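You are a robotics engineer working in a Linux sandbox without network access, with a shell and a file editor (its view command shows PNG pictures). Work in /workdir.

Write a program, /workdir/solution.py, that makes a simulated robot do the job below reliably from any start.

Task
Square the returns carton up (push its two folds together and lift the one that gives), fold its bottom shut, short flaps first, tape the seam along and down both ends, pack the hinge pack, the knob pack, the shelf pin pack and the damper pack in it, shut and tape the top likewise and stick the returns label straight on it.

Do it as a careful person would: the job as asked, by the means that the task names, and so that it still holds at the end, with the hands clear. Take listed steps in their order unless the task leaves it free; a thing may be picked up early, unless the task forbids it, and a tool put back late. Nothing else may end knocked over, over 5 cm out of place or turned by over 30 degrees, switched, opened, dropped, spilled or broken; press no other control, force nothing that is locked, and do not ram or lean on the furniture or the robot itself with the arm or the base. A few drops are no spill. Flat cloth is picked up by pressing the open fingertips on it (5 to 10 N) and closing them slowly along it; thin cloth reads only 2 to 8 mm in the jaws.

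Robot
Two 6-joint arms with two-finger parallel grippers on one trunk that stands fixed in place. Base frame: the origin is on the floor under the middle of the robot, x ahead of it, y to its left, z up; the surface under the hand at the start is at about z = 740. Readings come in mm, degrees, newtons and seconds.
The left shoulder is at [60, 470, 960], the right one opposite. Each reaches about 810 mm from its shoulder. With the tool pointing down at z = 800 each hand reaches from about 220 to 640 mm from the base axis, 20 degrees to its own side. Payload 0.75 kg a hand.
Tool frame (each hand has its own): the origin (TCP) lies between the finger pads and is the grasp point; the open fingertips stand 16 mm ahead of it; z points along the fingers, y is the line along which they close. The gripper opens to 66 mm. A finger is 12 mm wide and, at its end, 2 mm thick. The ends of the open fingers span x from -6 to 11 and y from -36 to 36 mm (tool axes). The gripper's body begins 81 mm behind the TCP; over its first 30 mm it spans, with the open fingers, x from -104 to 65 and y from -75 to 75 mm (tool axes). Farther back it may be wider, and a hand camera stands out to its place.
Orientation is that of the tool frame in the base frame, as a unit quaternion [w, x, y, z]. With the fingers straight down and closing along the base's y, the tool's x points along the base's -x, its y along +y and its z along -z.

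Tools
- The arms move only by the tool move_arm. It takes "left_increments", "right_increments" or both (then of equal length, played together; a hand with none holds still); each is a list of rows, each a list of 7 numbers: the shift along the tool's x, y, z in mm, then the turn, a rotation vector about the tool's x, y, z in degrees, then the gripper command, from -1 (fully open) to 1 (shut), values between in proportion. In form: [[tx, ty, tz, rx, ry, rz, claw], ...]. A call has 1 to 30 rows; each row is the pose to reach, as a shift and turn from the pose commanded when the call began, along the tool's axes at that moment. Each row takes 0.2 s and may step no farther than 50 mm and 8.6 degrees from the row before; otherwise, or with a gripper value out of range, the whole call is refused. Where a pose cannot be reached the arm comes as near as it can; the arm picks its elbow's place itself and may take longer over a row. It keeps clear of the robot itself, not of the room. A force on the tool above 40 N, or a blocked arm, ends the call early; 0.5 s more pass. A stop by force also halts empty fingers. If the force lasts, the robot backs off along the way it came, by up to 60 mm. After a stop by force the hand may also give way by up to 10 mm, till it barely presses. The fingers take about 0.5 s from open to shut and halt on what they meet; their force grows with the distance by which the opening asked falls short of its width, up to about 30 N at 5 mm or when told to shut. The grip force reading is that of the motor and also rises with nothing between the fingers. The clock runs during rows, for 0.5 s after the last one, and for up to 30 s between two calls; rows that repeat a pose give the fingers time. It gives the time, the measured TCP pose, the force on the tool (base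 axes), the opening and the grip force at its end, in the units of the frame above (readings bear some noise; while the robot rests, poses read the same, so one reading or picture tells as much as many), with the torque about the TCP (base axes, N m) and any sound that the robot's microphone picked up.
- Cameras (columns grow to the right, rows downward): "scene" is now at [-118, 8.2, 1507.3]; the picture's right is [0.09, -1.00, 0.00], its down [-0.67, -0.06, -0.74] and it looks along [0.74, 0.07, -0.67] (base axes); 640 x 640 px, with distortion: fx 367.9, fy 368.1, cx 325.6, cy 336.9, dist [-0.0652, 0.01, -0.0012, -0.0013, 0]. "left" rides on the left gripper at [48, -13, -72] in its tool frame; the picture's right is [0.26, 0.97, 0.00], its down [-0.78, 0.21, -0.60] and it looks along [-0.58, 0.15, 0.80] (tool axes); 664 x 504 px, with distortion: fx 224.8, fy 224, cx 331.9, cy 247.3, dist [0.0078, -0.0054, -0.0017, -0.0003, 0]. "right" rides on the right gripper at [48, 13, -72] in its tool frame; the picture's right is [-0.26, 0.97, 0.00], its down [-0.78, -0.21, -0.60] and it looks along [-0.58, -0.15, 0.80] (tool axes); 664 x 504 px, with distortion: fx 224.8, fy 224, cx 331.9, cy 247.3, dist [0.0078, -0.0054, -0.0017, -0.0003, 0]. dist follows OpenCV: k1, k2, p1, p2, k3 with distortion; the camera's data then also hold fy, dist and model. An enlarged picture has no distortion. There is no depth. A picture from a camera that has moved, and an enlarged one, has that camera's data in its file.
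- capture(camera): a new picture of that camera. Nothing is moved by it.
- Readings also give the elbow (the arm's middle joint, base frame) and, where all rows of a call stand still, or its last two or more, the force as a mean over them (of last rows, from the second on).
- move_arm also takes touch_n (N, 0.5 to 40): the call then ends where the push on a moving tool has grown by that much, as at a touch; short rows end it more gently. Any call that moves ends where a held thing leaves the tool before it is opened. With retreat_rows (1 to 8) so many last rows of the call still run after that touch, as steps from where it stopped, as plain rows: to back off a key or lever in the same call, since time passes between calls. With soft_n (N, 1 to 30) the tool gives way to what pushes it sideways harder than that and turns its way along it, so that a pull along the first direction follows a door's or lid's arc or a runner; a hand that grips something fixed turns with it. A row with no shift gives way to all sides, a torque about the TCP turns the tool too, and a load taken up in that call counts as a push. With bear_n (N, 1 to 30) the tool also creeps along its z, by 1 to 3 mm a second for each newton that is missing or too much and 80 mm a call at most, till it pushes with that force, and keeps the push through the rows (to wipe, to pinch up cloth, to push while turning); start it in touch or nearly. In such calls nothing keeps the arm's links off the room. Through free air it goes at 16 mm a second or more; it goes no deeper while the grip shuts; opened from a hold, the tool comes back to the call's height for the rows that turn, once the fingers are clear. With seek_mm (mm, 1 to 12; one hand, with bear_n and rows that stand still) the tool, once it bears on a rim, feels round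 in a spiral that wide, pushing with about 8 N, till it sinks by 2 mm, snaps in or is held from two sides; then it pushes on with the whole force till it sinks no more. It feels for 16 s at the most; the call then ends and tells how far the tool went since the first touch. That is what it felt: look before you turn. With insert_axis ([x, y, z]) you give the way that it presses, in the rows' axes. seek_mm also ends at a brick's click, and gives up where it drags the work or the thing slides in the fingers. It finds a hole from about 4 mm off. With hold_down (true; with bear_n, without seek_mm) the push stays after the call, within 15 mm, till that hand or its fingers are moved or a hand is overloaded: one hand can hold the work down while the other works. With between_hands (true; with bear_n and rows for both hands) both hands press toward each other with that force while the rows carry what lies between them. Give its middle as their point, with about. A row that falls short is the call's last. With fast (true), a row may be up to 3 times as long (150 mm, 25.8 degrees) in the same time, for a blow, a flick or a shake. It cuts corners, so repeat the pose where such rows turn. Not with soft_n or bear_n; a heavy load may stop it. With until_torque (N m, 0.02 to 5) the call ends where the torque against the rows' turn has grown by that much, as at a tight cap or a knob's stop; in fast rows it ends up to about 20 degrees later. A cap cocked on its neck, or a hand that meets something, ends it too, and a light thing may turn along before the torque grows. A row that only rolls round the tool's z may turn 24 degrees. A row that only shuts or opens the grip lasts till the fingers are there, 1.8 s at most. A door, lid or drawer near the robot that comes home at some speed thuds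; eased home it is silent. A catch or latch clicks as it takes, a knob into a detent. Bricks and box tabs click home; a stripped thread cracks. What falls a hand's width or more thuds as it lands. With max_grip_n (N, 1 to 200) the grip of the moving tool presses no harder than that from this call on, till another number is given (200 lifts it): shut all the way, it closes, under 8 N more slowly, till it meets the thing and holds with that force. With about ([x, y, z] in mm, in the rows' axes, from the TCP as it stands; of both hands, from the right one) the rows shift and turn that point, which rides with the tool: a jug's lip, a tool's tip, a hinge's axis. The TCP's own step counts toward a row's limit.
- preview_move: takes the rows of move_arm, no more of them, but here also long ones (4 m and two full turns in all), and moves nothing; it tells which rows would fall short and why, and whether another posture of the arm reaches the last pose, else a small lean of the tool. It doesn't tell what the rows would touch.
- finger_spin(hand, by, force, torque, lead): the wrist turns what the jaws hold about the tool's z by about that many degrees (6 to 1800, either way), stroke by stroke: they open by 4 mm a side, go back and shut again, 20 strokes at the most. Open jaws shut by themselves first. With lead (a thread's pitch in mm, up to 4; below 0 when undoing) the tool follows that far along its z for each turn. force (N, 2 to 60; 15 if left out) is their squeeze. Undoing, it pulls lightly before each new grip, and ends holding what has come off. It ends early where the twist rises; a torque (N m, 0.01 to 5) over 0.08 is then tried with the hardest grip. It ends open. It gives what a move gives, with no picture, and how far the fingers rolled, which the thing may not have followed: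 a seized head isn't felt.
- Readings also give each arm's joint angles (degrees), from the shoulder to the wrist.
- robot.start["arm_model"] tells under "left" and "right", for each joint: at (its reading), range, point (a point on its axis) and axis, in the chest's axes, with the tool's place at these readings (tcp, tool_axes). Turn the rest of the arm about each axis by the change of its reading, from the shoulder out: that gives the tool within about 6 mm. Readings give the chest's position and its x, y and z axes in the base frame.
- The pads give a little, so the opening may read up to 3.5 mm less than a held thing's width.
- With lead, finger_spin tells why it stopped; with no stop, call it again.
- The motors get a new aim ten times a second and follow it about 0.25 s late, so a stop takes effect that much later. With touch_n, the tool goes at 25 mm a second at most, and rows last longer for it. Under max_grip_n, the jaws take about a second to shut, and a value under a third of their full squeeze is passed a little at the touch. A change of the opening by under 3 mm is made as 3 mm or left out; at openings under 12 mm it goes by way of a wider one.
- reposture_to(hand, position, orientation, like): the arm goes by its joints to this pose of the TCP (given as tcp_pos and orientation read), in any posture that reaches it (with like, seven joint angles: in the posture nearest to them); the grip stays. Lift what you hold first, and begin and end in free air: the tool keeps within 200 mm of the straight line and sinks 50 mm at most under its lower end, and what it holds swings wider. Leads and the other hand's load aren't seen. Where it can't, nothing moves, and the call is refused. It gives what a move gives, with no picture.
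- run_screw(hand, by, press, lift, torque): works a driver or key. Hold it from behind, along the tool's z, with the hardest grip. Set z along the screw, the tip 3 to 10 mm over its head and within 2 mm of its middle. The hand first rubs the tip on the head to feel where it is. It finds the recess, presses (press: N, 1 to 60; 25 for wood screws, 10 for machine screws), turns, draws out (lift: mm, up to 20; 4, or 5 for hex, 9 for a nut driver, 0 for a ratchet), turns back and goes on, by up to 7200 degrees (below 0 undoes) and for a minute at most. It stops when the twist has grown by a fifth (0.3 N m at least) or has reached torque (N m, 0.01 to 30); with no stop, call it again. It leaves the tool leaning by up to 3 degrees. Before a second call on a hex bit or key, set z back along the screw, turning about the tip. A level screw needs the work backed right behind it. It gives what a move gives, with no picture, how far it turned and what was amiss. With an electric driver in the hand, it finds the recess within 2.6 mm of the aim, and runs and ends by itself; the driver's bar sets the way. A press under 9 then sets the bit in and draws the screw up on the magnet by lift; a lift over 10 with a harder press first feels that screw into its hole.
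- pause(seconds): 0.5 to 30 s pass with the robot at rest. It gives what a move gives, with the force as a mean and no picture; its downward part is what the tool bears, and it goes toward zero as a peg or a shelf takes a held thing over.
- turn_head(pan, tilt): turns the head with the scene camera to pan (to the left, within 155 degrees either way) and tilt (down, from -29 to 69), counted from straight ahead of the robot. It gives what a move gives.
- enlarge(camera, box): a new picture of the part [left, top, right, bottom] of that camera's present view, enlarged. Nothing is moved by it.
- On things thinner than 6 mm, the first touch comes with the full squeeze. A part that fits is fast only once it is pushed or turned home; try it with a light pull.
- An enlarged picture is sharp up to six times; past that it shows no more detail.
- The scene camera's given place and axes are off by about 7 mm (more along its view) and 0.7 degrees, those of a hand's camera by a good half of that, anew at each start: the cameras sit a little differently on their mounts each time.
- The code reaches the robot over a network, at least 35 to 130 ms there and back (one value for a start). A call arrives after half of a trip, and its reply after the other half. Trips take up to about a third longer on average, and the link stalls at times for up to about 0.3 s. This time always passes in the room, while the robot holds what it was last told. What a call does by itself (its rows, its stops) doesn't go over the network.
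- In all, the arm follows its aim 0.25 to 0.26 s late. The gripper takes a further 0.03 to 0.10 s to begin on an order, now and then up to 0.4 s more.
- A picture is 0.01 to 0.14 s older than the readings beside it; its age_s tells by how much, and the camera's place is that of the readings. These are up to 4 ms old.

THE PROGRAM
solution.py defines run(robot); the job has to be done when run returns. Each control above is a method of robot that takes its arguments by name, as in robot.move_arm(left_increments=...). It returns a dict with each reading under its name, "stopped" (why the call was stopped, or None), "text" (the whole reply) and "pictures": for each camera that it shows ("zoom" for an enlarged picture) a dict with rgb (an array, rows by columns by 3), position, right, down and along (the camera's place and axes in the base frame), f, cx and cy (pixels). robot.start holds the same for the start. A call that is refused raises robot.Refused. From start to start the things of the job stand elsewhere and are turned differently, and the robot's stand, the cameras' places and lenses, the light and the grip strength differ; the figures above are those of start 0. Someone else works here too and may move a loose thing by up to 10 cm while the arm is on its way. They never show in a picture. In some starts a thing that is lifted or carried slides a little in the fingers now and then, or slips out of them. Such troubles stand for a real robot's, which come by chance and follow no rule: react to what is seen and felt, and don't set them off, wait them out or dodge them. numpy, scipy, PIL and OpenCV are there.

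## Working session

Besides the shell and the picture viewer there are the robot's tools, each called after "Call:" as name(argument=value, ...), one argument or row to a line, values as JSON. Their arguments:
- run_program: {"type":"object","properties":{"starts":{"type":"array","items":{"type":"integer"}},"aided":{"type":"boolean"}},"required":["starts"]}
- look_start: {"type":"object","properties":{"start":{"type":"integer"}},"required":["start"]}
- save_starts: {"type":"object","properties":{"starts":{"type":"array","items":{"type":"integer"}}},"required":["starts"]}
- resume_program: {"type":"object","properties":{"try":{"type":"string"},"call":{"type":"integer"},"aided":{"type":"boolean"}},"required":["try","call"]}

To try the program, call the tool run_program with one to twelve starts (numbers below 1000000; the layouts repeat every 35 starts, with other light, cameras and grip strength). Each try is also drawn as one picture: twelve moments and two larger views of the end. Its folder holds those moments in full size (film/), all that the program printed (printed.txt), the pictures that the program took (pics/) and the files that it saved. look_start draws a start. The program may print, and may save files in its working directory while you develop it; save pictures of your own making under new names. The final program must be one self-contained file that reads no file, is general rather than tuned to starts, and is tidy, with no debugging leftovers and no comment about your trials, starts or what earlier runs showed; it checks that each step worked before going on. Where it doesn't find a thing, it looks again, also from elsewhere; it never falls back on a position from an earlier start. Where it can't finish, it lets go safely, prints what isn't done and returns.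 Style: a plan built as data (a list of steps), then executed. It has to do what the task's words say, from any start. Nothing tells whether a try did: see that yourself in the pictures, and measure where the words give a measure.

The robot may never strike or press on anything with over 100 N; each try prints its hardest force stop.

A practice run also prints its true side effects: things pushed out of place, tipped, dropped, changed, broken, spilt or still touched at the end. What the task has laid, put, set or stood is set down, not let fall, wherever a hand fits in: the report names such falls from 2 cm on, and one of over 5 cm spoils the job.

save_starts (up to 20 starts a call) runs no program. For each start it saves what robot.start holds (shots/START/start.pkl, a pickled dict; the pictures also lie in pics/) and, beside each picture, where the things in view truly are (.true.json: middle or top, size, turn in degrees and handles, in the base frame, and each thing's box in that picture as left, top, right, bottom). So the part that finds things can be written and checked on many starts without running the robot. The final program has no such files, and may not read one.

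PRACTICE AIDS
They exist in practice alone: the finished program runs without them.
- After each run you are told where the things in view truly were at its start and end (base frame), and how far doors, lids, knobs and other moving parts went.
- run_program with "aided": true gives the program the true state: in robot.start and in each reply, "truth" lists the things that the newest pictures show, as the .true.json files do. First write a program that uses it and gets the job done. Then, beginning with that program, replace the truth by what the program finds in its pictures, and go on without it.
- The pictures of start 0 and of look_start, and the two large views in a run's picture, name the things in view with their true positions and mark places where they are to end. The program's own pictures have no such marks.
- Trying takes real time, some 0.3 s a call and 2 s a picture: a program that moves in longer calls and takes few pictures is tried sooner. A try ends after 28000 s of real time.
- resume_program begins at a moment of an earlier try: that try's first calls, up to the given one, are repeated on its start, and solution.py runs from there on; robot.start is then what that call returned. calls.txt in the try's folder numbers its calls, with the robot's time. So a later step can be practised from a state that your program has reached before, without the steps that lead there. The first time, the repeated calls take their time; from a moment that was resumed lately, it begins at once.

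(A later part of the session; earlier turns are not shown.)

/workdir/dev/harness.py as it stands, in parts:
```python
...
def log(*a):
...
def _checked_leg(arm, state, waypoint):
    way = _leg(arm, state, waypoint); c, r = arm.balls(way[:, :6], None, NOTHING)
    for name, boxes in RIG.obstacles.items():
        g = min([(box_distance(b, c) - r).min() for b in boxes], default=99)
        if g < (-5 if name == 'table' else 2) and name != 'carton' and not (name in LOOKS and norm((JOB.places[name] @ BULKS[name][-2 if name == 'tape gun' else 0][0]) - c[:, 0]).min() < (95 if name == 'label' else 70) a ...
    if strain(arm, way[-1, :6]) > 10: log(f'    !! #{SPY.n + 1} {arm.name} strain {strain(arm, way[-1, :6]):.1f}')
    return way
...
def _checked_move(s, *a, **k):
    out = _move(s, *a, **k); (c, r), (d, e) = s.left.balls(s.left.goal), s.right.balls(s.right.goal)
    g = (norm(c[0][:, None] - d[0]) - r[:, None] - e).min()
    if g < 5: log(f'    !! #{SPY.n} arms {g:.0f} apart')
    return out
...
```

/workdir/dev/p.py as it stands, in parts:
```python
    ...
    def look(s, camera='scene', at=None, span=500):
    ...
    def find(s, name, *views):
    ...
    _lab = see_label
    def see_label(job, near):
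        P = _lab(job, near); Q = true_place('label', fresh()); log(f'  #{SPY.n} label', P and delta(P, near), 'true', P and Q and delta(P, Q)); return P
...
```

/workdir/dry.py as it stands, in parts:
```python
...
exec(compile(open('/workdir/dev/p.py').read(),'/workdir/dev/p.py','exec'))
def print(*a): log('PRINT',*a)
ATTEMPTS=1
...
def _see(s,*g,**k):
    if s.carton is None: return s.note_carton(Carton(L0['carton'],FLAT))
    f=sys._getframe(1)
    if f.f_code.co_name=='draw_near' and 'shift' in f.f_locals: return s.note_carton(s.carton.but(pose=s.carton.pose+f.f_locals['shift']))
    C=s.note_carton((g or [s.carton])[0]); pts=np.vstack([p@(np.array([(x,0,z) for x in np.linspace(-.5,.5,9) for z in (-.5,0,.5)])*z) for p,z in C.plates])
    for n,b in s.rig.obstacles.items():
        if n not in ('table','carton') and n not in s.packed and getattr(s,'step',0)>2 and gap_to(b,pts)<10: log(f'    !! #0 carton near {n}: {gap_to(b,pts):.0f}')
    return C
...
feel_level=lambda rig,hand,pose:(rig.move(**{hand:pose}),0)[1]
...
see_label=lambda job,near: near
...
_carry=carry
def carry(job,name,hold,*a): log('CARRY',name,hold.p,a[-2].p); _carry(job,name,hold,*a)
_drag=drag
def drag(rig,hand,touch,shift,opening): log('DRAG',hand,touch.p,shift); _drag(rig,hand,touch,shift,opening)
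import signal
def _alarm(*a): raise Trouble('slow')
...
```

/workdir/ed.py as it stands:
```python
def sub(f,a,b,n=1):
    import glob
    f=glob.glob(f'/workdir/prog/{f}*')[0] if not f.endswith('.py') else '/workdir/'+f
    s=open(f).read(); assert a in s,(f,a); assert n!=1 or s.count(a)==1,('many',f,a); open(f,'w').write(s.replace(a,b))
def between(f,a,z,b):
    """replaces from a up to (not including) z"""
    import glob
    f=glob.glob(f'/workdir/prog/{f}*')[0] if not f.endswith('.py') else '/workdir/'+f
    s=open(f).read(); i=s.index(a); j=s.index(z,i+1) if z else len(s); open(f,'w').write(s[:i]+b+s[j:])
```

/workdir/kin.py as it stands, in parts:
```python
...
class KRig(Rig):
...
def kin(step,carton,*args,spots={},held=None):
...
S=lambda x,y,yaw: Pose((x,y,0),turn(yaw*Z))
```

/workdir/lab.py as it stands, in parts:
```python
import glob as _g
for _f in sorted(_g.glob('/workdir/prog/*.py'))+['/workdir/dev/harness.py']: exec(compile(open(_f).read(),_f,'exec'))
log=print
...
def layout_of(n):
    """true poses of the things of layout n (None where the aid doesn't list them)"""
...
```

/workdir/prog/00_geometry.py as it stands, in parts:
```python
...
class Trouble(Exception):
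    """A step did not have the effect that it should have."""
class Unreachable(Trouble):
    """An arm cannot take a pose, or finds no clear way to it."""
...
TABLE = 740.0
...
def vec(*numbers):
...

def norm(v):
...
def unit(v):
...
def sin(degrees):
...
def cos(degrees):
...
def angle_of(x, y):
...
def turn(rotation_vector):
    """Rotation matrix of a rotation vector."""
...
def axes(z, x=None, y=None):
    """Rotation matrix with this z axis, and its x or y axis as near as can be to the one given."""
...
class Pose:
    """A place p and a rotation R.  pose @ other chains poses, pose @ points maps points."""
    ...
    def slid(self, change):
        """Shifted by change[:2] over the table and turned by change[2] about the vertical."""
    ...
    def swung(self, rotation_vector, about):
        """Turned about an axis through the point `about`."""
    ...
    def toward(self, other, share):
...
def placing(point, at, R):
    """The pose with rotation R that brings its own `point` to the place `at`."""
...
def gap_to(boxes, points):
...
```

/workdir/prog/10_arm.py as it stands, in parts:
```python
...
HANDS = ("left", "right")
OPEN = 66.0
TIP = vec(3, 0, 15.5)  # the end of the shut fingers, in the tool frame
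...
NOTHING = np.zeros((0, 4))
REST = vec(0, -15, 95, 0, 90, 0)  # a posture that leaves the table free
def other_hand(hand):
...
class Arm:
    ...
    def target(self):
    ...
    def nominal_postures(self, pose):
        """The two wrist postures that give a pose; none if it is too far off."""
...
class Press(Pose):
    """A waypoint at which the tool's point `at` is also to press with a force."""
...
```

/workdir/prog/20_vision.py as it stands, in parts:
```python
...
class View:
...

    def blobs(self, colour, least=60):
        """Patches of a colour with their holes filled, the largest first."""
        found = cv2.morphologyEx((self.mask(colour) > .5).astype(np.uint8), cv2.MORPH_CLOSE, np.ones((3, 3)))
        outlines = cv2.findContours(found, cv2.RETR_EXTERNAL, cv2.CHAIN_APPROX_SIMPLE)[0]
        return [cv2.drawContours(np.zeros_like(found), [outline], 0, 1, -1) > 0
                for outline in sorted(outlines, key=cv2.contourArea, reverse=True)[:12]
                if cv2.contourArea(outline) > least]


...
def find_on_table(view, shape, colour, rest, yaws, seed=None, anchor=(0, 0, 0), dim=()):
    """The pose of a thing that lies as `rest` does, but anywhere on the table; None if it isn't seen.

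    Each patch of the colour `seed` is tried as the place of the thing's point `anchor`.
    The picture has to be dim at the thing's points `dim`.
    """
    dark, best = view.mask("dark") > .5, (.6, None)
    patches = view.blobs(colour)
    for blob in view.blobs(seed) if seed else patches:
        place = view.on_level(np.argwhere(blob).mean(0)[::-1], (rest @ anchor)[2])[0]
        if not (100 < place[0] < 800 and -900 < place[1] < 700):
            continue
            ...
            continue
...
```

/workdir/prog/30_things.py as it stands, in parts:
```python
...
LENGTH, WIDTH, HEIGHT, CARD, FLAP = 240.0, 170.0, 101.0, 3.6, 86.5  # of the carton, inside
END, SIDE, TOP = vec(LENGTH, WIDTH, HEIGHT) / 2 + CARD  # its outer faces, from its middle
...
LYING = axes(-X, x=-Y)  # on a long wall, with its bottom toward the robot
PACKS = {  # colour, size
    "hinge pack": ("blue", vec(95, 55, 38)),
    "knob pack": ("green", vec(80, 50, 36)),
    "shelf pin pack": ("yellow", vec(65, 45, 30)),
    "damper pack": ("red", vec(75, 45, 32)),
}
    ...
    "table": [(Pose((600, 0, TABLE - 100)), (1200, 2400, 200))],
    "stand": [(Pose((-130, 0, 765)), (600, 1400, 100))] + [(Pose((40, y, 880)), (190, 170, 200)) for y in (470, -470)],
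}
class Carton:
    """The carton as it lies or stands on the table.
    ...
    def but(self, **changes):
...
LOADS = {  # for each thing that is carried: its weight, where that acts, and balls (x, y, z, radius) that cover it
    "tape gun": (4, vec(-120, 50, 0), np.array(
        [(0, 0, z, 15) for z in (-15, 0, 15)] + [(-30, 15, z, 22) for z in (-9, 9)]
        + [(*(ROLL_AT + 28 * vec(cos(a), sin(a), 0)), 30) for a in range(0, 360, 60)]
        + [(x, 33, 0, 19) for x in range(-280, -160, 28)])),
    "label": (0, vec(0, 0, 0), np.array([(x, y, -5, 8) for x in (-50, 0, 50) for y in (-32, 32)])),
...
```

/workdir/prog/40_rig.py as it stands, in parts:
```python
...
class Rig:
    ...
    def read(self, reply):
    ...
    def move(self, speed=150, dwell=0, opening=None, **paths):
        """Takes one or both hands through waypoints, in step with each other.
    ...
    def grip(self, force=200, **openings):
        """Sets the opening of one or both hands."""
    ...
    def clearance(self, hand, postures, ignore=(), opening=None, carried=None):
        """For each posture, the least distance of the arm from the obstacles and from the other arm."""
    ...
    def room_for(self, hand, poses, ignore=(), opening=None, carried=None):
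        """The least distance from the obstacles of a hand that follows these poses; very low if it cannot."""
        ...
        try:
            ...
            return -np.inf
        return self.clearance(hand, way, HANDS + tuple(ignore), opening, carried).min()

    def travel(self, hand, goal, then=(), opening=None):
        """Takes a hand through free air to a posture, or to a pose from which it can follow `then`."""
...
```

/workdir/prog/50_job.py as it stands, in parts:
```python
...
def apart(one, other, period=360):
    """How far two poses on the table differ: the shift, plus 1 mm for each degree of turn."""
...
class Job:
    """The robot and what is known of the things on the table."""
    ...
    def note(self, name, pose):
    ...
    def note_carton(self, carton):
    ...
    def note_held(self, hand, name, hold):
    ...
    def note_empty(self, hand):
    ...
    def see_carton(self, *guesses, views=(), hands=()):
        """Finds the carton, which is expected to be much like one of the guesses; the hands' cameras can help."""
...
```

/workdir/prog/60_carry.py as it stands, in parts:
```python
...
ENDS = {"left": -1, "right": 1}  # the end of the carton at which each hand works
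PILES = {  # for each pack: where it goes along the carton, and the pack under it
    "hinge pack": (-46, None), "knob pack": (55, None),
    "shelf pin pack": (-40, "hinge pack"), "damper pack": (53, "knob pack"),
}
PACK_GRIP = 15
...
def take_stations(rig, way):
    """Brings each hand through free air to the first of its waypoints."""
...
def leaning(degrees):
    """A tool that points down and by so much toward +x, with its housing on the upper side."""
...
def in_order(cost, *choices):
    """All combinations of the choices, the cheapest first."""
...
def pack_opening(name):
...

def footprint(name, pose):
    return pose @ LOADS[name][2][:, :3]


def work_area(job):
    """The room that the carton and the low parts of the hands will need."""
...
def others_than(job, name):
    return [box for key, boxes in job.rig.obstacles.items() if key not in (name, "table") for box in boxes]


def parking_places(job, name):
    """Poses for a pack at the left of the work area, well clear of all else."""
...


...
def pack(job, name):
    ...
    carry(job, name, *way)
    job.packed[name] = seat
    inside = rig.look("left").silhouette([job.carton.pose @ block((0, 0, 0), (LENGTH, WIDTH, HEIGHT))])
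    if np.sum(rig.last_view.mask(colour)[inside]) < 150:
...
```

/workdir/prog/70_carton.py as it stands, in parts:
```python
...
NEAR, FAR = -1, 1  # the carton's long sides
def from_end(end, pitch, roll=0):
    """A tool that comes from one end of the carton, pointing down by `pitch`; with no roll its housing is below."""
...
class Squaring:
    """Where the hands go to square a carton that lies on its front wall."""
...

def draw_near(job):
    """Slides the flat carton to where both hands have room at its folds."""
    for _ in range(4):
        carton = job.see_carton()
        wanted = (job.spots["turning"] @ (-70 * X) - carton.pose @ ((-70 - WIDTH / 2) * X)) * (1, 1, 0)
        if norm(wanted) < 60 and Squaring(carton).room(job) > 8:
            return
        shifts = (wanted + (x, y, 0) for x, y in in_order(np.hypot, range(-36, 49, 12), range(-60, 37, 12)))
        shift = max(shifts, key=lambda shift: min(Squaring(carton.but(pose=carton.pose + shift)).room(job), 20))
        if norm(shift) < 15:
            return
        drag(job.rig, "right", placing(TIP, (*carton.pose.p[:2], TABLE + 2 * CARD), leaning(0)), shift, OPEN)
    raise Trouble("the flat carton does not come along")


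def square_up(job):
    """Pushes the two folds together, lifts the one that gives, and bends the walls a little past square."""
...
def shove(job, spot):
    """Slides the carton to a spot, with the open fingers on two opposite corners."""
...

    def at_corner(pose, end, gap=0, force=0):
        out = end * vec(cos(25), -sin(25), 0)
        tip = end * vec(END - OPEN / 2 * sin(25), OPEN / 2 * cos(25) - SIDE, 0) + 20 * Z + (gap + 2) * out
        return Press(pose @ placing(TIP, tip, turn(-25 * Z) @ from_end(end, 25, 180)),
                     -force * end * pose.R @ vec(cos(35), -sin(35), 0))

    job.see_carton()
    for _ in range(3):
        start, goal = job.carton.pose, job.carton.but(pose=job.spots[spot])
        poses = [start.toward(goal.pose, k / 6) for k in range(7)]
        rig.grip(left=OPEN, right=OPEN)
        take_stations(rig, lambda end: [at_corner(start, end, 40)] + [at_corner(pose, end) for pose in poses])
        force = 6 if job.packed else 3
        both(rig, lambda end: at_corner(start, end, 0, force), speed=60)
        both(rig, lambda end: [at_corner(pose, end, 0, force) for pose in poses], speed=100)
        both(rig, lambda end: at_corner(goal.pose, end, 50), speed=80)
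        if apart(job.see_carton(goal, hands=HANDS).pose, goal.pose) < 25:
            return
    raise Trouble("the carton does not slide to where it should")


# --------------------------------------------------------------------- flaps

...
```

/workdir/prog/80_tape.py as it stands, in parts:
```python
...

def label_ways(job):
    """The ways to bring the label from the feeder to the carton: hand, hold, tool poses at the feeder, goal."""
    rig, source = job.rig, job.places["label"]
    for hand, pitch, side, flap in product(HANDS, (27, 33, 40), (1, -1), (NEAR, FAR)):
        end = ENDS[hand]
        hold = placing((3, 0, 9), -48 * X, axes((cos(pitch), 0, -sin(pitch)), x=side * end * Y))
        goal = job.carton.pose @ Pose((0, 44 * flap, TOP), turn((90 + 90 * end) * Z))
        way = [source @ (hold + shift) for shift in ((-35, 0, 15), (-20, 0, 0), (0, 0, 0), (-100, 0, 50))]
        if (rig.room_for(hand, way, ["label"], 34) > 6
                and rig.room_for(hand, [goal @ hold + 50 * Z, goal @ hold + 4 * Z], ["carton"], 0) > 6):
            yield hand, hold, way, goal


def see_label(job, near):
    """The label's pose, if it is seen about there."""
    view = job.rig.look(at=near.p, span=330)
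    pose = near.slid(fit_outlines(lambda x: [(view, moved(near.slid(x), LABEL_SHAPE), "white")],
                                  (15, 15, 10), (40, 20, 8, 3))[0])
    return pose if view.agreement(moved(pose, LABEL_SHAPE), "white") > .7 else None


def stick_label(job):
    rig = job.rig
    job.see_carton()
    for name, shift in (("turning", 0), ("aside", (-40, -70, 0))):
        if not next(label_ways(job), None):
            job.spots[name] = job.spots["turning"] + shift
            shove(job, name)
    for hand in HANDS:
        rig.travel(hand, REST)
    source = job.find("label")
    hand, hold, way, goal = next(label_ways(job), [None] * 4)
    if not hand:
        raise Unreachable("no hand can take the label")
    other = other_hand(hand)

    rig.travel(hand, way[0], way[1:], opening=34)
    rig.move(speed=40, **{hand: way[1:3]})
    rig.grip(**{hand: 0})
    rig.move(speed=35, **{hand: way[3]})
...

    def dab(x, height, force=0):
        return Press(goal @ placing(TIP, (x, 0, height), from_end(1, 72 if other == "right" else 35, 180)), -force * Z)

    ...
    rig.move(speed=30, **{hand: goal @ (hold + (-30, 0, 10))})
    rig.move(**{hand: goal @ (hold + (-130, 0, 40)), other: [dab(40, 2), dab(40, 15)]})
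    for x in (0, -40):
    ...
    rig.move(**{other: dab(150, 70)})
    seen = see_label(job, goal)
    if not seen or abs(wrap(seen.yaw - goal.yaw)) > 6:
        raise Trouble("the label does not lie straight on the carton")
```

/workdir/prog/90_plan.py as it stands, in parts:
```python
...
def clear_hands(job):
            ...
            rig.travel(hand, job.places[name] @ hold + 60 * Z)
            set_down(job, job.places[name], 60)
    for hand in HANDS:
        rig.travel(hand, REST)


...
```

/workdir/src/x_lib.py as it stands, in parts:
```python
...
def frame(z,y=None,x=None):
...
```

View /workdir/my/m.png

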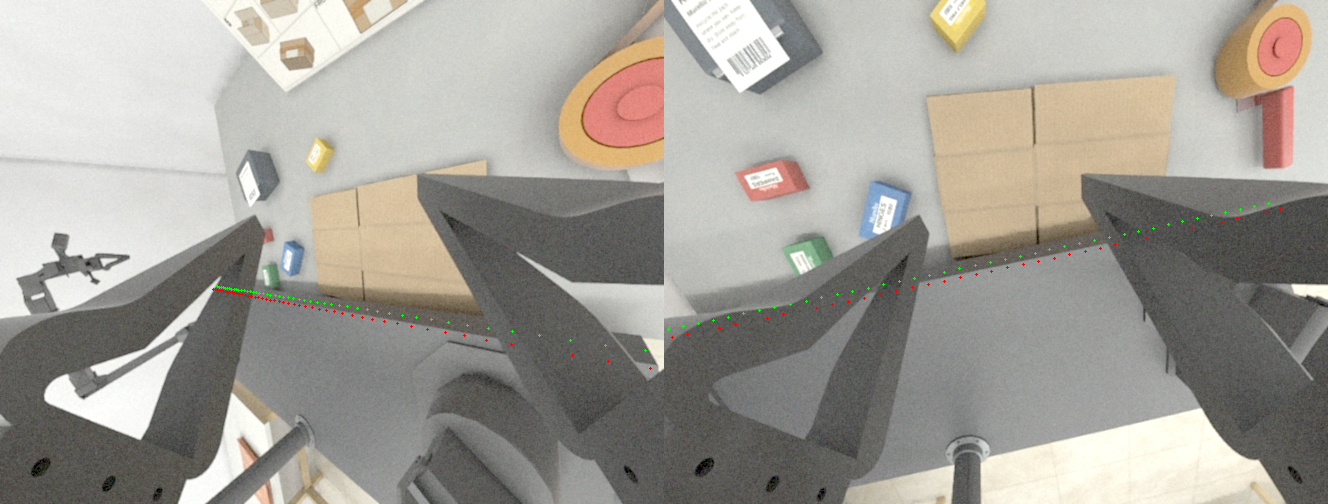

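```bash
cd /workdir && python3 - <<'E'
from ed import *
sub('30','(Pose((-130, 0, 765)), (600, 1400, 100))','(Pose((-125, 0, 770)), (600, 1240, 110))')
sub('20','''    def blobs(self, colour, least=60):
        """Patches of a colour with their holes filled, the largest first."""''','''    def blobs(self, colour, convex=False):
        """Patches of a colour with their holes filled, the largest first."""''')
sub('20','''        return [cv2.drawContours(np.zeros_like(found), [outline], 0, 1, -1) > 0
                for outline in sorted(outlines, key=cv2.contourArea, reverse=True)[:12]
                if cv2.contourArea(outline) > least]''','''        outlines = sorted(map(cv2.convexHull, outlines) if convex else outlines, key=cv2.contourArea, reverse=True)
        return [cv2.drawContours(np.zeros_like(found), [outline], 0, 1, -1) > 0
                for outline in outlines[:12] if cv2.contourArea(outline) > 60]''')
sub('20','patches = view.blobs(colour)','patches = view.blobs(colour, convex=len(shape) == 1)')
sub('40','''        return self.clearance(hand, way, HANDS + tuple(ignore), opening, carried).min()
''','''        if len(way) > 1 and np.abs(way[:, 4]).min() < 7:  # the wrist would be straight, where it spins
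            return -np.inf
        return self.clearance(hand, way, HANDS + tuple(ignore), opening, carried).min()
''')
between('60','def drag(','def footprint','''def drag(rig, hand, touch, end, opening, force=7):
    """Slides a thing over the table under the fingertips, which go from the pose `touch` to the pose `end`."""
    rig.travel(hand, touch + 50 * Z, [touch, end], opening=opening)
    rig.move(**{hand: touch + 10 * Z})
    level = feel_level(rig, hand, touch) * Z
    pull = force * (.4 * (end.p - touch.p) / max(norm(end.p - touch.p), 20) - Z)
    rig.move(speed=70, **{hand: [Press(touch + level, -force * Z), Press(end + level, pull)]})
    rig.move(speed=100, **{hand: [end + level, end + 60 * Z]})


class Lift:
    """A way for a hand to take a pack: the tool's pose in the pack's frame, and the pose it comes from."""

    def __init__(self, job, hand, name, hold, above):
        self.job, self.hand, self.name, self.hold, self.above = job, hand, name, hold, above

    def room(self, poses):
        balls = LOADS[self.name][2]
        return self.job.rig.room_for(self.hand, poses, [self.name], pack_opening(self.name),
                                     np.c_[self.hold.inverse @ balls[:, :3], balls[:, 3]])


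def lifts(job, hand, name):
    """The ways for a hand to take a pack, the plainest first."""
    place, size = job.places[name], PACKS[name][1]
    for flip, lean, offset, slant in in_order(
            lambda flip, lean, offset, slant: abs(lean - 5) + 1.5 * abs(offset) + 9 * slant,
            (0, 180), (-30, -15, 0, 8, 16, 24, 32, 42), (0, -10, 10, -20, 20), (0, 1)):
        hold = placing(3 * X, (offset, 0, size[2] / 2 - 7), turn(flip * Z) @ leaning(lean))
        grasp = place @ hold
        lift = Lift(job, hand, name, hold, grasp + 25 * Z - 60 * grasp.R[:, 2] if slant else grasp + 60 * Z)
        if (job.rig.room_for(hand, [lift.above, grasp], [name], pack_opening(name)) > 3
                and lift.room([grasp + 5 * Z, lift.above]) > 3):
            yield lift


def plan_carry(job, hand, name, goals, height):
    """The plainest way for a hand to take a pack and set it down, from a height, on one of the goals."""
    for lift in lifts(job, hand, name):
        for goal in (goal.slid((0, 0, flip)) for goal in goals for flip in (0, 180)):
            if lift.room([goal @ lift.hold + height * Z, goal @ lift.hold + 8 * Z]) > 6:
                return lift, goal, height
    return None


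def carry(job, lift, goal, height):
    """Takes a pack and sets it down."""
    rig, hand, name, hold = job.rig, lift.hand, lift.name, lift.hold
    arm, before, width = rig.arms[hand], job.places[name], PACKS[name][1][1]
    rig.travel(hand, lift.above, [before @ hold], opening=pack_opening(name))
    now = job.find(name, rig.look(hand))
    if apart(before, now, 180) > 16 or apart(arm.target, lift.above) > 1:
        raise Trouble(f"the {name} has been moved")
    rig.move(speed=90, dwell=1, **{hand: before @ hold + (now.p - before.p)})
    rig.grip(PACK_GRIP, **{hand: 0})
    if abs(rig.width(hand) - width) > 8:
        raise Trouble(f"the fingers have missed the {name}")
    job.note_held(hand, name, hold)
    rig.move(speed=100, **{hand: [arm.target + 8 * Z, lift.above]})
    rig.travel(hand, goal @ hold + height * Z, [goal @ hold])
    if rig.width(hand) < width - 12:
        raise Trouble(f"the {name} has slipped out")
    set_down(job, hand, goal, height)


def set_down(job, hand, goal, height):
    """Lowers the held pack on to its goal, lets go and rises again."""
    rig, (name, hold) = job.rig, job.held[hand]
    rig.move(speed=110, dwell=1, **{hand: goal @ hold + 2 * Z})
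    job.note_empty(hand)
    rig.grip(**{hand: pack_opening(name)})
    job.note(name, goal)
    rig.move(**{hand: goal @ hold + height * Z})


''')
between('60','def parking_places','    job.packed[name] = seat','''def free_places(job, name, xs, ys, yaws, area=()):
    """Poses for a pack that are well clear of all else, and outside an area."""
    others = others_than(job, name)
    places = (Pose((x, y, TABLE + PACKS[name][1][2] / 2), turn(yaw * Z)) for y, x, yaw in product(ys, xs, yaws))
    return [pose for pose in places if gap_to(area, footprint(name, pose)) > 6 and gap_to(others, footprint(name, pose)) > 22]


def plan_drag(job, name):
    """A way to slide a pack that cannot be gripped toward the left arm: the hand, and its first and last pose."""
    rig, place, others = job.rig, job.places[name], others_than(job, name)
    outline = footprint(name, place)
    shifts = [length * vec(cos(way), sin(way), 0) for length in (60, 120, 180, 240) for way in range(0, 360, 12)]
    for shift in sorted(shifts, key=lambda shift: norm((place.p + shift)[:2] - (400, 200)) + norm(shift) / 3)[:50]:
        if gap_to(others, np.vstack([outline + shift * k / 8 for k in range(1, 9)])) < min(gap_to(others, outline), 8):
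            continue
        for (hand, arm), lean in product(rig.arms.items(), (30, 40, 50)):
            heading = angle_of(*(place.p - arm.shoulder)[:2])
            top = place.p + (PACKS[name][1][2] / 2 + 3) * Z
            touch = placing(TIP, top - 4 * unit(shift), turn(heading * Z) @ leaning(lean))
            if rig.room_for(hand, [touch + 50 * Z, touch, touch + shift, touch + shift + 60 * Z], [name], 22) > 5:
                return hand, touch, touch + shift
    return None


def park(job, names):
    """Carries one of these packs out of the work area, or else brings one nearer to the left arm."""
    for name in names:
        goals = free_places(job, name, range(305, 500, 15), range(305, 140, -15), (-90, -45, 0), work_area(job))
        way = plan_carry(job, "left", name, goals, 60)
        if way:
            carry(job, *way)
            return job.find(name, job.rig.look("left"))
    for name in names:
        goals = free_places(job, name, range(280, 420, 20), range(120, -1, -20), (20, 55, 90))
        way = plan_carry(job, "right", name, [goal for goal in goals if apart(goal, job.places[name], 1) > 50], 60)
        if way:
            carry(job, *way)
            return job.find(name, job.rig.look("right"))
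        way = plan_drag(job, name)
        if way:
            hand, touch, end = way
            drag(job.rig, hand, touch, end, opening=22)
            job.note(name, job.places[name] + (end.p - touch.p))
            return job.find(name, job.rig.look(hand))
    raise Unreachable(f"there is no way to move the {names[0]} aside")


def seat_of(name):
    """A pack's pose in the carton's frame."""
    along, under = PILES[name]
    return Pose((along, 0, 5 - HEIGHT / 2 + PACKS[name][1][2] / 2 + (PACKS[under][1][2] if under else 0)))


def plan_packing(job, name):
    return plan_carry(job, "left", name, [job.carton.pose @ seat_of(name)], 178 - seat_of(name).p[2])


def make_room(job):
    """Moves the packs that lie where the carton is to go, or where they could not be fetched from then."""
    for _ in range(3 * len(PACKS)):
        names = [name for name in PACKS if gap_to(work_area(job), footprint(name, job.places[name])) < 0]
        flat = job.carton
        job.note_carton(Carton(job.spots["bench"], lower=90))
        names = names or [name for name in PACKS if not plan_packing(job, name)]
        job.note_carton(flat)
        if not names:
            return
        park(job, sorted(names, key=lambda name: -job.places[name].p[1]))
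    raise Trouble("packs still lie in the way")


def pack(job, name):
    rig, colour = job.rig, PACKS[name][0]
    rig.travel("right", REST)
    for _ in range(3):
        job.see_carton()
        way = plan_packing(job, name)
        if way:
            break
        park(job, [name])
    else:
        raise Unreachable(f"there is no way to put the {name} in the carton")
    carry(job, *way)
''')
sub('60','job.packed[name] = seat\n','job.packed[name] = seat_of(name)\n')
sub('90','set_down(job, job.places[name], 60)','set_down(job, hand, job.places[name], 60)')
between('70','def draw_near','def square_up','''def draw_near(job):
    """Slides and turns the flat carton to where both hands have room at its folds."""
    middle = Pose(job.spots["turning"] @ (X * WIDTH / 2), LYING)
    places = (middle + (x, y, 0) for x, y in in_order(np.hypot, range(-36, 37, 12), range(-60, 37, 12)))
    goal = max(places, key=lambda place: min(Squaring(job.carton.but(pose=place)).room(job), 25))
    for _ in range(6):
        pose = job.see_carton().pose
        change = np.r_[(goal.p - pose.p)[:2], goal.yaw - pose.yaw]
        if norm(change[:2]) < 50 and abs(change[2]) < 9 and Squaring(job.carton).room(job) > 6:
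            return
        touch = placing(TIP, (*pose.p[:2], TABLE + 13), turn(-change[2] / 2 * Z) @ leaning(0))
        drag(job.rig, "right", touch, touch.slid(change), OPEN)
    raise Trouble("the flat carton does not come along")


''')
between('70','    def at_corner(pose','        force = 6 if job.packed','''    def at_corner(pose, end, gap=0, force=0):
        out = end * vec(cos(25), -sin(25), 0)
        tip = end * vec(END - OPEN / 2 * sin(25), OPEN / 2 * cos(25) - SIDE, 0) + 20 * Z + (gap + 2) * out
        return Press(pose @ placing(TIP, tip, turn(-25 * Z) @ from_end(end, pitches[end], 180)),
                     -force * end * pose.R @ vec(cos(35), -sin(35), 0))

    def way(end):
        return [at_corner(start, end, 40), *(at_corner(pose, end) for pose in poses), at_corner(goal.pose, end, 50)]

    def room(hand, pitch):
        pitches[ENDS[hand]] = pitch
        return min(rig.room_for(hand, way(ENDS[hand]), ["carton", *job.packed], OPEN), 20)

    job.see_carton()
    for _ in range(3):
        start, goal, pitches = job.carton.pose, job.carton.but(pose=job.spots[spot]), {}
        poses = [start.toward(goal.pose, k / 6) for k in range(7)]
        for hand, end in ENDS.items():
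            pitches[end] = max((25, 15, 35, 45, 55), key=lambda pitch: room(hand, pitch))
        rig.grip(left=OPEN, right=OPEN)
        take_stations(rig, way)
''')
sub('dev/harness.py',"and name != 'carton' and not","and name != 'carton' and name not in JOB.packed and not")
sub('dev/harness.py',"(-5 if name == 'table'","(-7 if name == 'table'")
sub('dry.py',"if f.f_code.co_name=='draw_near' and 'shift' in f.f_locals: return s.note_carton(s.carton.but(pose=s.carton.pose+f.f_locals['shift']))","if f.f_code.co_name=='draw_near' and 'change' in f.f_locals: return s.note_carton(s.carton.but(pose=s.carton.pose.slid(f.f_locals['change'])))")
between('dry.py','def carry(job,name','import signal','''def carry(job,lift,*a): log('CARRY',lift.hand,lift.name,lift.hold.p,a[-2].p); _carry(job,lift,*a)
_drag=drag
def drag(rig,hand,touch,end,*a,**k): log('DRAG',hand,touch.p,end.p); _drag(rig,hand,touch,end,*a,**k)
''')
between('80','def label_ways','def see_label','''def label_ways(job):
    """The ways to bring the label from the feeder to the carton: hand, hold, tool poses at the feeder, goal."""
    rig, source = job.rig, job.places["label"]
    for hand, pitch, side in product(HANDS, (27, 33, 40), (1, -1)):
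        end = ENDS[hand]
        hold = placing((3, 0, 9), -48 * X, axes((cos(pitch), 0, -sin(pitch)), x=side * end * Y))
        way = [source @ (hold + shift) for shift in ((-35, 0, 15), (-20, 0, 0), (0, 0, 0), (-100, 0, 50))]
        for flap in (NEAR, FAR) if rig.room_for(hand, way, ["label"], 34) > 6 else ():
            goal = job.carton.pose @ Pose((0, 44 * flap, TOP), turn((90 + 90 * end) * Z))
            if rig.room_for(hand, [goal @ hold + 50 * Z, goal @ hold + 4 * Z], ["carton"], 0) > 6:
                yield hand, hold, way, goal


def make_way_for_label(job):
    """Moves the carton, if need be, so that a hand gets at both the label and the carton's top."""
    def will_do(pose):
        job.note_carton(carton.but(pose=pose))
        way = next(label_ways(job), None)
        job.note_carton(carton)
        return way is not None

    for _ in range(4):
        carton = job.see_carton()
        if will_do(carton.pose):
            return
        touch = placing(TIP, carton.pose.p + TOP * Z, leaning(0))
        for x, y in in_order(np.hypot, range(-60, 61, 30), range(-200, 41, 40)):
            shift, pose = vec(x, y, 0), carton.pose + (x, y, 0)
            if (gap_to(others_than(job, "carton"), np.vstack(carton.but(pose=pose).shape)) > 30
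                    and all(will_do(pose + off) for off in (0 * X, 12 * X, -12 * X, 12 * Y, -12 * Y))):
                drag(job.rig, "right", touch, touch + shift, OPEN, force=12)
                job.note_carton(carton.but(pose=pose))
                break
        else:
            shove(job, "bench")
    raise Trouble("no hand can bring the label to the carton")


''')
between('80','    job.see_carton()\n    for name, shift in','    for hand in HANDS:\n        rig.travel(hand, REST)','')
sub('80','''    source = job.find("label")
    hand, hold, way, goal = next(label_ways(job), [None] * 4)
    if not hand:
        raise Unreachable("no hand can take the label")
    other = other_hand(hand)
''','''    job.find("label")
    make_way_for_label(job)
    hand, hold, way, goal = next(label_ways(job))
    other = other_hand(hand)
    rig.travel(other, REST)
''')
sub('80','(hold + (-130, 0, 40))','(hold + (-150, 0, 45))')
sub('60','''    return [box for key, boxes in job.rig.obstacles.items() if key not in (name, "table") for box in boxes]''','''    return [box for key, boxes in job.rig.obstacles.items() if key not in (name, "table", *job.packed) for box in boxes]''')
E
time python3 dry.py 0 5 && time timeout 560 python3 dry.py all
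```

```text
0 c7d1 23:arms  apart1.0; END #327 t1010
5 c8d4 PRINT stick the label on: the left hand cannot work at [ 333. -264.  899.]
0 c7d1 23:arms  apart1.0; END #327 t1010
1 c6d1 23:arms  apart1.0; END #315 t982
2 c7d1 21:L label0.0; 23:arms  apart1.0; END #331 t1042
3 c8d1 23:arms  apart1.0; END #334 t1012
4 c6d1 23:arms  apart1.0; END #314 t970
5 c8d4 PRINT stick the label on: the left hand cannot work at [ 333. -264.  899.]
6 c6d0 23:arms  apart1.0; END #311 t959
7 c8d2 23:arms  apart1.0; END #339 t1046
8 c6d2 23:arms  apart1.0; END #323 t1004
9 c6d1 PRINT stick the label on: no hand can bring the label to the carton
10 c8d1 23:arms  apart1.0; END #335 t1031
11 c7d3 23:arms  apart1.0; END #339 t1041
12 c7d1 21:L label-4.0; 23:arms  apart1.0; END #325 t992
13 c6d2 23:arms  apart1.0; END #323 t1002
14 c5d0 21:L label-4.0; 23:arms  apart1.0; END #309 t985
15 c8d1 23:arms  apart1.0; PRINT stick the label on: the left wrist would have to flip on the way
16 c5d0 23:arms  apart1.0; END #298 t922
17 c12d0 PRINT make room for the carton: packs still lie in the way
18 c8d1 23:arms  apart1.0; END #336 t1020
19 c6d1 4:L label-6.0; 21:L label-4.0; 23:arms  apart1.0; END #320 t1006
20 c7d2 23:arms  apart1.0; END #330 t1015
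21 c7d2 23:arms  apart1.0; END #330 t998
22 c12d0 PRINT make room for the carton: packs still lie in the way
23 c7d1 4:L label-6.0; 21:L label-4.0; 23:arms  apart1.0; END #330 t1033
24 c6d0 23:arms  apart1.0; END #309 t957
25 c6d4 23:arms  apart1.0; END #331 t992
26 c6d2 PRINT stick the label on: the left hand cannot work at [ 331. -224.  899.]
27 c7d1 23:arms  apart1.0; END #327 t1024
28 c12d0 PRINT make room for the carton: packs still lie in the way
29 c6d0 21:L label-4.0; 23:arms  apart1.0; END #311 t970
30 c6d1 23:arms  apart1.0; END #313 t956
31 c7d2 23:arms  apart1.0; END #333 t1039
32 c6d1 23:arms  apart1.0; END #316 t982
33 c8d1 23:arms  apart1.0; END #334 t1027
34 c7d2 21:L label-4.0; 23:arms  apart1.0; END #329 t1010
real	0m12.991s
user	0m25.312s
sys	0m0.144s

real	4m12.751s
user	8m4.690s
sys	0m2.835s
```

```bash
cd /workdir && V=1 U=2 python3 dry.py 17 | head -14; cat > /tmp/t2.py <<'E'
exec(open('/workdir/kin.py').read())
job=Job.__new__(Job); job.rig=rig=KRig(); job.held={}; job.packed={}; job.places={}
for bx in (385,340):
  job.note_carton(Carton(S(bx,(bx-450)/2,-90),lower=90))
  for name in PACKS:
    size=PACKS[name][1]; h=178-seat_of(name).p[2]; out=[]
    for flip in (0,180):
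        for lean in (-30,-15,0,8,16,24,32,42):
            hold=placing(3 * X, (0, 0, size[2] / 2 - 7), turn(flip * Z) @ leaning(lean)); g=job.carton.pose@seat_of(name)@hold
            r=Lift(job,'left',name,hold,None).room([g+h*Z,g+8*Z]); out.append('X' if r<-999 else f'{r:.0f}')
        out.append('|')
    print(bx,name,*out)
E
python3 /tmp/t2.py
```

```text
-0 look the table over #0 t0
-1 make room for the carton #23 t85
CARRY left hinge pack [ 3.   0.  12.4] [410. 305. 759.]
CARRY right shelf pin pack [-3.   0.   8.4] [280.  80. 755.]
CARRY left shelf pin pack [3.  0.  8.4] [305. 155. 755.]
CARRY left shelf pin pack [-13.    0.    8.4] [305. 155. 755.]
CARRY left shelf pin pack [-13.    0.    8.4] [305. 155. 755.]
CARRY left shelf pin pack [-13.    0.    8.4] [305. 155. 755.]
CARRY left shelf pin pack [-13.    0.    8.4] [305. 155. 755.]
CARRY left shelf pin pack [-13.    0.    8.4] [305. 155. 755.]
CARRY left shelf pin pack [-13.    0.    8.4] [305. 155. 755.]
CARRY left shelf pin pack [-13.    0.    8.4] [305. 155. 755.]
CARRY left shelf pin pack [-13.    0.    8.4] [305. 155. 755.]
CARRY left shelf pin pack [-13.    0.    8.4] [305. 155. 755.]
385 hinge pack X X X 2 -7 -15 -25 -19 | -26 -19 X X X X X X |
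385 knob pack X X X X X X 8 -3 | 8 X X X X X X X |
385 shelf pin pack X X X 8 -1 -9 -17 -25 | -19 -14 X X X X X X |
385 damper pack X X X X X X 15 15 | 15 X X X X X X X |
340 hinge pack X X 8 2 -7 -15 -25 -19 | -26 -19 -25 X X X X X |
340 knob pack X X X X X X 8 -3 | 8 X X X X X X X |
340 shelf pin pack X X X 8 -1 -9 -17 -25 | -19 -14 -31 X X X X X |
340 damper pack X X X X X X 15 15 | 15 X X X X X X X |
```

```bash
cd /workdir && python3 - <<'E'
from ed import *
between('60','def plan_carry','def footprint','''def plan_carry(job, hand, name, goals, height, tilts=(0,)):
    """The plainest way for a hand to take a pack and set it down, from a height, on one of the goals."""
    for lift in lifts(job, hand, name):
        for goal in (goal.slid((0, 0, flip)) for goal in goals for flip in (0, 180)):
            down = goal @ lift.hold
            for over in (down.swung(-tilt * X, goal.p) + (height + tilt) * Z for tilt in tilts):
                if lift.room([over, down + 30 * Z, down + 8 * Z]) > 6:
                    return lift, goal, over
    return None


def carry(job, lift, goal, over):
    """Takes a pack and sets it down."""
    rig, hand, name, hold = job.rig, lift.hand, lift.name, lift.hold
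    arm, before, width = rig.arms[hand], job.places[name], PACKS[name][1][1]
    rig.travel(hand, lift.above, [before @ hold], opening=pack_opening(name))
    now = job.find(name, rig.look(hand))
    if apart(before, now, 180) > 16 or apart(arm.target, lift.above) > 1:
        raise Trouble(f"the {name} has been moved")
    rig.move(speed=90, dwell=1, **{hand: before @ hold + (now.p - before.p)})
    rig.grip(PACK_GRIP, **{hand: 0})
    if abs(rig.width(hand) - width) > 8:
        raise Trouble(f"the fingers have missed the {name}")
    job.note_held(hand, name, hold)
    rig.move(speed=100, **{hand: [arm.target + 8 * Z, lift.above]})
    rig.travel(hand, over, [goal @ hold + 30 * Z, goal @ hold])
    if rig.width(hand) < width - 12:
        raise Trouble(f"the {name} has slipped out")
    set_down(job, hand, goal)


def set_down(job, hand, goal):
    """Lowers the held pack on to its goal, lets go and rises again."""
    rig, (name, hold) = job.rig, job.held[hand]
    over, down = rig.arms[hand].target, goal @ hold
    rig.move(speed=110, dwell=1, **{hand: [down + 30 * Z, down + 2 * Z]})
    job.note_empty(hand)
    rig.grip(**{hand: pack_opening(name)})
    job.note(name, goal)
    rig.move(**{hand: [down + 30 * Z, over]})


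''')
between('60','def plan_packing','def pack(job','''def make_room(job):
    """Moves the packs that lie where the carton is to go, or where they could not be fetched from then."""
    parked = set()
    for _ in range(4 * len(PACKS)):
        flat = job.carton
        job.note_carton(Carton(job.spots["bench"], lower=90))
        names = [name for name in PACKS if gap_to(work_area(job), footprint(name, job.places[name])) < 0
                 or name not in parked and not next(lifts(job, "left", name), None)]
        job.note_carton(flat)
        if not names:
            return
        parked.add(park(job, sorted(names, key=lambda name: -job.places[name].p[1])))
    raise Trouble("packs still lie in the way")


''')
sub('60','''        job.see_carton()
        way = plan_packing(job, name)
''','''        way = plan_carry(job, "left", name, [job.see_carton().pose @ seat], 178 - seat.p[2], tilts=(0, 12, 24))
''')
sub('60','rig, colour = job.rig, PACKS[name][0]\n    rig.travel("right", REST)\n','''rig, (along, under), (colour, size) = job.rig, PILES[name], PACKS[name]
    seat = Pose((along, 0, 5 - HEIGHT / 2 + size[2] / 2 + (PACKS[under][1][2] if under else 0)))
    rig.travel("right", REST)
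''')
sub('60','= seat_of(name)\n','= seat\n')
between('60','def seat_of','def make_room','')
sub('60','''    """Carries one of these packs out of the work area, or else brings one nearer to the left arm."""''','''    """Carries one of these packs out of the work area and names it, or else brings one nearer to the left arm."""''')
sub('60','            return job.find(name, job.rig.look("left"))','            job.find(name, job.rig.look("left"))\n            return name')
sub('60','            return job.find(name, job.rig.look("right"))','            job.find(name, job.rig.look("right"))\n            return None')
sub('60','            return job.find(name, job.rig.look(hand))','            job.find(name, job.rig.look(hand))\n            return None')
E
cat > /tmp/t3.py <<'E'
exec(open('/workdir/kin.py').read())
for n in range(35):
    job=Job.__new__(Job); job.rig=rig=KRig(); job.held={}; job.packed={}; job.places={}
    source=job.note('label',layout_of(n)['label']); out=[]
    for hand, side, pitch in product(HANDS, (1, -1), (27, 33, 40)):
        end = ENDS[hand]
        hold = placing((3, 0, 9), -48 * X, axes((cos(pitch), 0, -sin(pitch)), x=side * end * Y))
        way = [source @ (hold + shift) for shift in ((-35, 0, 15), (-20, 0, 0), (0, 0, 0), (-100, 0, 50))]
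        r=rig.room_for(hand, way, ["label"], 34); out.append('X' if r<-999 else f'{r:.0f}')
        if pitch==40: out.append('|')
    if n in (0,2,5,7,9,15,26,32,33): print(n,source.p[:2],round(source.yaw),*out)
E
python3 /tmp/t3.py; V=1 python3 dry.py 15 | tail -8
```

```text
0 [595. 180.] 0 52 54 55 | 52 54 55 | X X X | X X X |
2 [530. 114.] 18 52 54 55 | 52 54 55 | X X X | X X X |
5 [ 665. -126.] 6 X X X | X X X | 52 54 55 | 52 54 55 |
7 [595.  30.] 0 52 54 55 | 52 54 55 | X X X | X X X |
9 [606.  58.] 17 X X X | X X X | X X X | X X X |
15 [580.  35.] 0 52 54 55 | 52 54 55 | X X X | X X X |
26 [556.  18.] 14 X X X | X X X | 52 54 55 | 52 54 55 |
32 [604.  20.] -25 52 54 55 | 52 54 55 | X X X | X X X |
33 [597.  97.] 17 52 54 55 | 52 54 55 | X X X | X X X |
-20 press the top shut #254 t770
-21 turn the top's seam toward the tape gun #263 t805
-22 tape the top #270 t831
-23 stick the label on #315 t969
    !! #326 arms 1 apart
PRINT stick the label on: the left wrist would have to flip on the way
GAVE UP
```

```bash
cd /workdir && cat > /tmp/t3.py <<'E'
exec(open('/workdir/kin.py').read())
rig=KRig()
for n in (9,26,33,5):
    source=layout_of(n)['label']
    for hand, side, pitch in product(HANDS, (1,), (27, 40)):
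        end = ENDS[hand]; A=rig.arms[hand]
        hold = placing((3, 0, 9), -48 * X, axes((cos(pitch), 0, -sin(pitch)), x=side * end * Y))
        way = [source @ (hold + shift) for shift in ((0, 0, 0), (-100, 0, 50))]
        print(n,hand,pitch,*[f"{norm(P.p-200*P.R[:,2]-A.shoulder):.0f} {[q.round().astype(int).tolist() for q in A.nominal_postures(P)][:1]}" for P in way])
E
python3 /tmp/t3.py; cat dev/l2.py | head -50
```

```text
9 left 27 578 [[56, 66, 46, -69, 66, -166]] 555 [[66, 55, 59, -67, 74, -161]]
9 left 40 584 [[54, 64, 42, -53, 65, -179]] 560 [[63, 53, 56, -53, 71, -171]]
9 right 27 562 [[55, 62, 55, -82, 33, -171]] 484 [[62, 42, 85, -92, 39, -153]]
9 right 40 580 [[53, 63, 45, -47, 38, 155]] 504 [[60, 41, 78, -62, 36, 177]]
26 left 27 575 [[62, 65, 48, -69, 68, -164]] 557 [[72, 56, 58, -66, 76, -160]]
26 left 40 579 [[60, 63, 45, -54, 66, -176]] 561 [[69, 53, 56, -53, 73, -170]]
26 right 27 509 [[58, 52, 77, -95, 38, -150]] 439 [[67, 36, 98, -94, 45, -144]]
26 right 40 525 [[56, 50, 71, -64, 35, 179]] 457 [[64, 33, 93, -69, 39, -168]]
33 left 27 541 [[55, 58, 65, -75, 61, -156]] 516 [[65, 47, 75, -70, 70, -153]]
33 left 40 547 [[52, 55, 62, -58, 58, -171]] 521 [[62, 44, 73, -56, 65, -165]]
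33 right 27 589 [[58, 70, 38, -70, 38, 176]] 515 [[65, 47, 75, -84, 42, -161]]
33 right 40 607 [] 534 [[63, 47, 67, -56, 41, 172]]
5 left 27 723 [] 684 []
5 left 40 732 [] 694 []
5 right 27 491 [[40, 49, 83, -107, 32, -143]] 410 [[48, 32, 106, -107, 39, -136]]
5 right 40 511 [[39, 48, 76, -68, 27, 178]] 432 [[46, 30, 100, -77, 30, -167]]
def experiment(job, rig):
    pic('s'); C = job.C; pinch = placing((3, 0, 9), (-48, 0, 0), axes((cos(27), 0, -sin(27)), x=-Y)); G = C @ Pose((0, -44, 54.1))
    rig.move(speed=40, left=G @ pinch + 4 * Z); lab()
    def dab(x, h=0, F=0): return Press(G @ placing(TIP, (x, 0, h), from_end(1, 72)[0] @ turn(180 * Z)), -F * Z)
    rig.grip(right=44); rig.travel('right', dab(40, 40).pose); rig.move(speed=50, right=[dab(40, 2), dab(40, 0, 12)]); st('press'); pic('b0', G.p, 300); lab()
    rig.grip(left=10); st('open', 'left'); lab(); rig.move(speed=30, left=G @ (pinch + (-30, 0, 10))); st('out', 'left'); pic('b1', G.p, 300); lab()
    rig.move(left=G @ (pinch + (-130, 0, 40))); rig.move(right=dab(40, 30)); pic('b2', G.p, 200); lab()
    for x in (0, -40): rig.move(speed=70, dwell=2, right=[dab(x, 15), dab(x, 2), dab(x, 0, 12)]); rig.move(right=[dab(x, 2), dab(x, 15)]); lab()
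    rig.move(right=dab(120, 60)); pic('b3', G.p, 200); mark('labelled')
    def at(a): return Pose(vec(*C.p[:2], TABLE + 88.6 * sin(a) + max(137 * cos(a), -54.1 * cos(a)) + 15), C.R @ turn(a * X))
    A = range(0, 181, 10); rig.grip(left=0, right=66)
    for h, s in ENDS.items(): rig.travel(h, clamp(C, s, 70).pose, [clamp(at(a), s) for a in A]); pic('c' + h, camera=h)
    mark('flip')
    both(rig, lambda s: [clamp(C, s), clamp(C, s, 0, 10)], speed=60, dwell=2); st('clamp'); tr()
    both(rig, lambda s: [clamp(at(a), s, 0, 10) for a in A[:10]], speed=100); st('half'); tr(); pic('b6', C.p, 500); lab()
    both(rig, lambda s: [clamp(at(a), s, 0, 10) for a in A[10:]], speed=100); U = at(180) - 15 * Z; both(rig, lambda s: clamp(U, s, 0, 10), speed=40); st('down'); tr(); pic('b7', C.p, 500)
    both(rig, lambda s: [clamp(U, s), clamp(U, s, 50)], speed=60); tr(); pic('b8', U.p, 500); mark('up')
```

```bash
cd /workdir && python3 - <<'E'
from ed import *
between('80','def label_ways','def make_way_for_label','''def dab(hand, label, x, height, force=0):
    """A hand's open fingertips across the label."""
    return Press(label @ placing(TIP, (x, 0, height), from_end(1, 72 if hand == "right" else 45, 180)), -force * Z)


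def label_ways(job):
    """The ways to bring the label from the feeder to the carton: hand, hold, tool poses at the feeder, goal."""
    rig, source = job.rig, job.places["label"]
    for hand, skew, pitch, side in product(HANDS, (0, 20), (27, 33, 40), (1, -1)):
        end, other = ENDS[hand], other_hand(hand)
        hold = placing((3, 0, 9), -48 * X, turn(skew * end * Z) @ axes((cos(pitch), 0, -sin(pitch)), x=side * end * Y))
        way = [source @ (hold + shift) for shift in ((-35, 0, 15), (-20, 0, 0), (0, 0, 0), (-100, 0, 50))]
        for flap in (NEAR, FAR) if rig.room_for(hand, way, ["label"], 34) > 6 else ():
            goal = job.carton.pose @ Pose((0, 44 * flap, TOP), turn((90 + 90 * end) * Z))
            if (rig.room_for(hand, [goal @ hold + 50 * Z, goal @ hold, goal @ (hold + (-110, 0, 45))], ["carton"], 0) > 6
                    and rig.room_for(other, [dab(other, goal, *at) for at in ((40, 40), (40, 0), (-40, 0), (-40, 50))],
                                     ["carton"], 44) > 6):
                yield hand, hold, way, goal


''')
between('80','    def dab(x, height','    seen = see_label(job, goal)\n','''    def dabs(*places):
        return {other: [dab(other, goal, *place) for place in places]}

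    rig.travel(other, dab(other, goal, 40, 40), [dab(other, goal, -40, 0)], opening=44)
    rig.move(speed=50, **dabs((40, 2), (40, 0, 12)))
    rig.grip(**{hand: 10})
    job.note_empty(hand)
    rig.move(speed=30, **{hand: goal @ (hold + (-30, 0, 10))})
    rig.move(**{hand: goal @ (hold + (-110, 0, 45))}, **dabs((40, 2), (40, 15)))
    for x in (0, -40):
        rig.move(speed=70, dwell=2, **dabs((x, 15), (x, 2), (x, 0, 12)))
        rig.move(**dabs((x, 2), (x, 15)))
    rig.move(**dabs((-40, 50)))
    rig.travel(other, REST)
''')
sub('dev/harness.py',"arms {g:.0f} apart')","arms {g:.0f} apart'); os.environ.get('B') and log(np.unravel_index((norm(c[0][:, None] - d[0]) - r[:, None] - e).argmin(), (len(r), len(e))), s.left.target.p, s.right.target.p)")
E
B=1 V=1 python3 dry.py 0 | tail -5;  python3 dry.py 5 9 15 26 17 22 28 7
```

```text
    !! #310 arms 1 apart
(np.int64(31), np.int64(0)) [ 330.6 -138.2  855.5] [ 408.1 -198.2  863.1]
-24 take the hands away #319 t994
END #320 t1000

5 c8d3 23:arms  apart-1.0; END #353 t1093
9 c6d1 23:arms  apart1.0; END #318 t996
15 c8d1 16:L strain10.1; 23:arms  apart1.0; PRINT stick the label on: the left wrist would have to flip on the way
26 c6d2 23:arms  apart1.0; PRINT stick the label on: the left wrist would have to flip on the way
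17 c7d1 21:L label-1.0; 23:arms  apart1.0; END #324 t989
22 c7d0 23:arms  apart1.0; END #326 t1026
28 c16d0 PRINT make room for the carton: packs still lie in the way
7 c8d2 23:arms  apart1.0; END #339 t1043
```

```bash
cd /workdir && python3 - <<'E'
from ed import *
sub('dev/harness.py',"s.left.balls(s.left.goal), s.right.balls(s.right.goal)","*[a.balls(a.goal, None, NOTHING if a.load and not a.load[0] else None) for a in (s.left, s.right)],")
sub('dry.py',"def print(*a): log('PRINT',*a)","def print(*a): log('PRINT',*a); os.environ.get('V') and log(traceback.format_exc()[-900:].replace('Traceback',''))")
E
V=1 U=2 python3 dry.py 28 | head -8; V=1 python3 dry.py 15 | tail -22 | grep -v '\^\^'
```

```text
-0 look the table over #0 t0
-1 make room for the carton #23 t85
CARRY left shelf pin pack [-3.   0.   8.4] [350. 185. 755.]
CARRY right hinge pack [-3.   0.  12.4] [280.  80. 759.]
CARRY right hinge pack [-3.   0.  12.4] [340.  60. 759.]
CARRY right hinge pack [-3.   0.  12.4] [280.  80. 759.]
CARRY right hinge pack [-3.   0.  12.4] [340.  60. 759.]
CARRY right hinge pack [-3.   0.  12.4] [280.  80. 759.]
-19 fold the near long flap of the top over them #245 t740
-20 press the top shut #254 t770
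-21 turn the top's seam toward the tape gun #263 t805
-22 tape the top #270 t831
-23 stick the label on #315 t969
PRINT stick the label on: the left wrist would have to flip on the way
  File "/workdir/dev/harness.py", line 75, in _checked_move
    out = _move(s, *a, **k); (c, r), (d, e) = *[a.balls(a.goal, None, NOTHING if a.load and not a.load[0] else None) for a in (s.left, s.right)],
  File "/workdir/prog/40_rig.py", line 83, in move
    legs = {hand: self.leg(self.arms[hand], states[hand][-1], path[min(k, len(path) - 1)])
  File "/workdir/dev/harness.py", line 66, in _checked_leg
    way = _leg(arm, state, waypoint); c, r = arm.balls(way[:, :6], None, NOTHING)
  File "/workdir/prog/40_rig.py", line 104, in leg
    way = arm.track(state[:6], [waypoint])
  File "/workdir/prog/10_arm.py", line 119, in track
    raise Unreachable(f"the {self.name} wrist would have to flip on the way")
sol.Unreachable: the left wrist would have to flip on the way

GAVE UP
```

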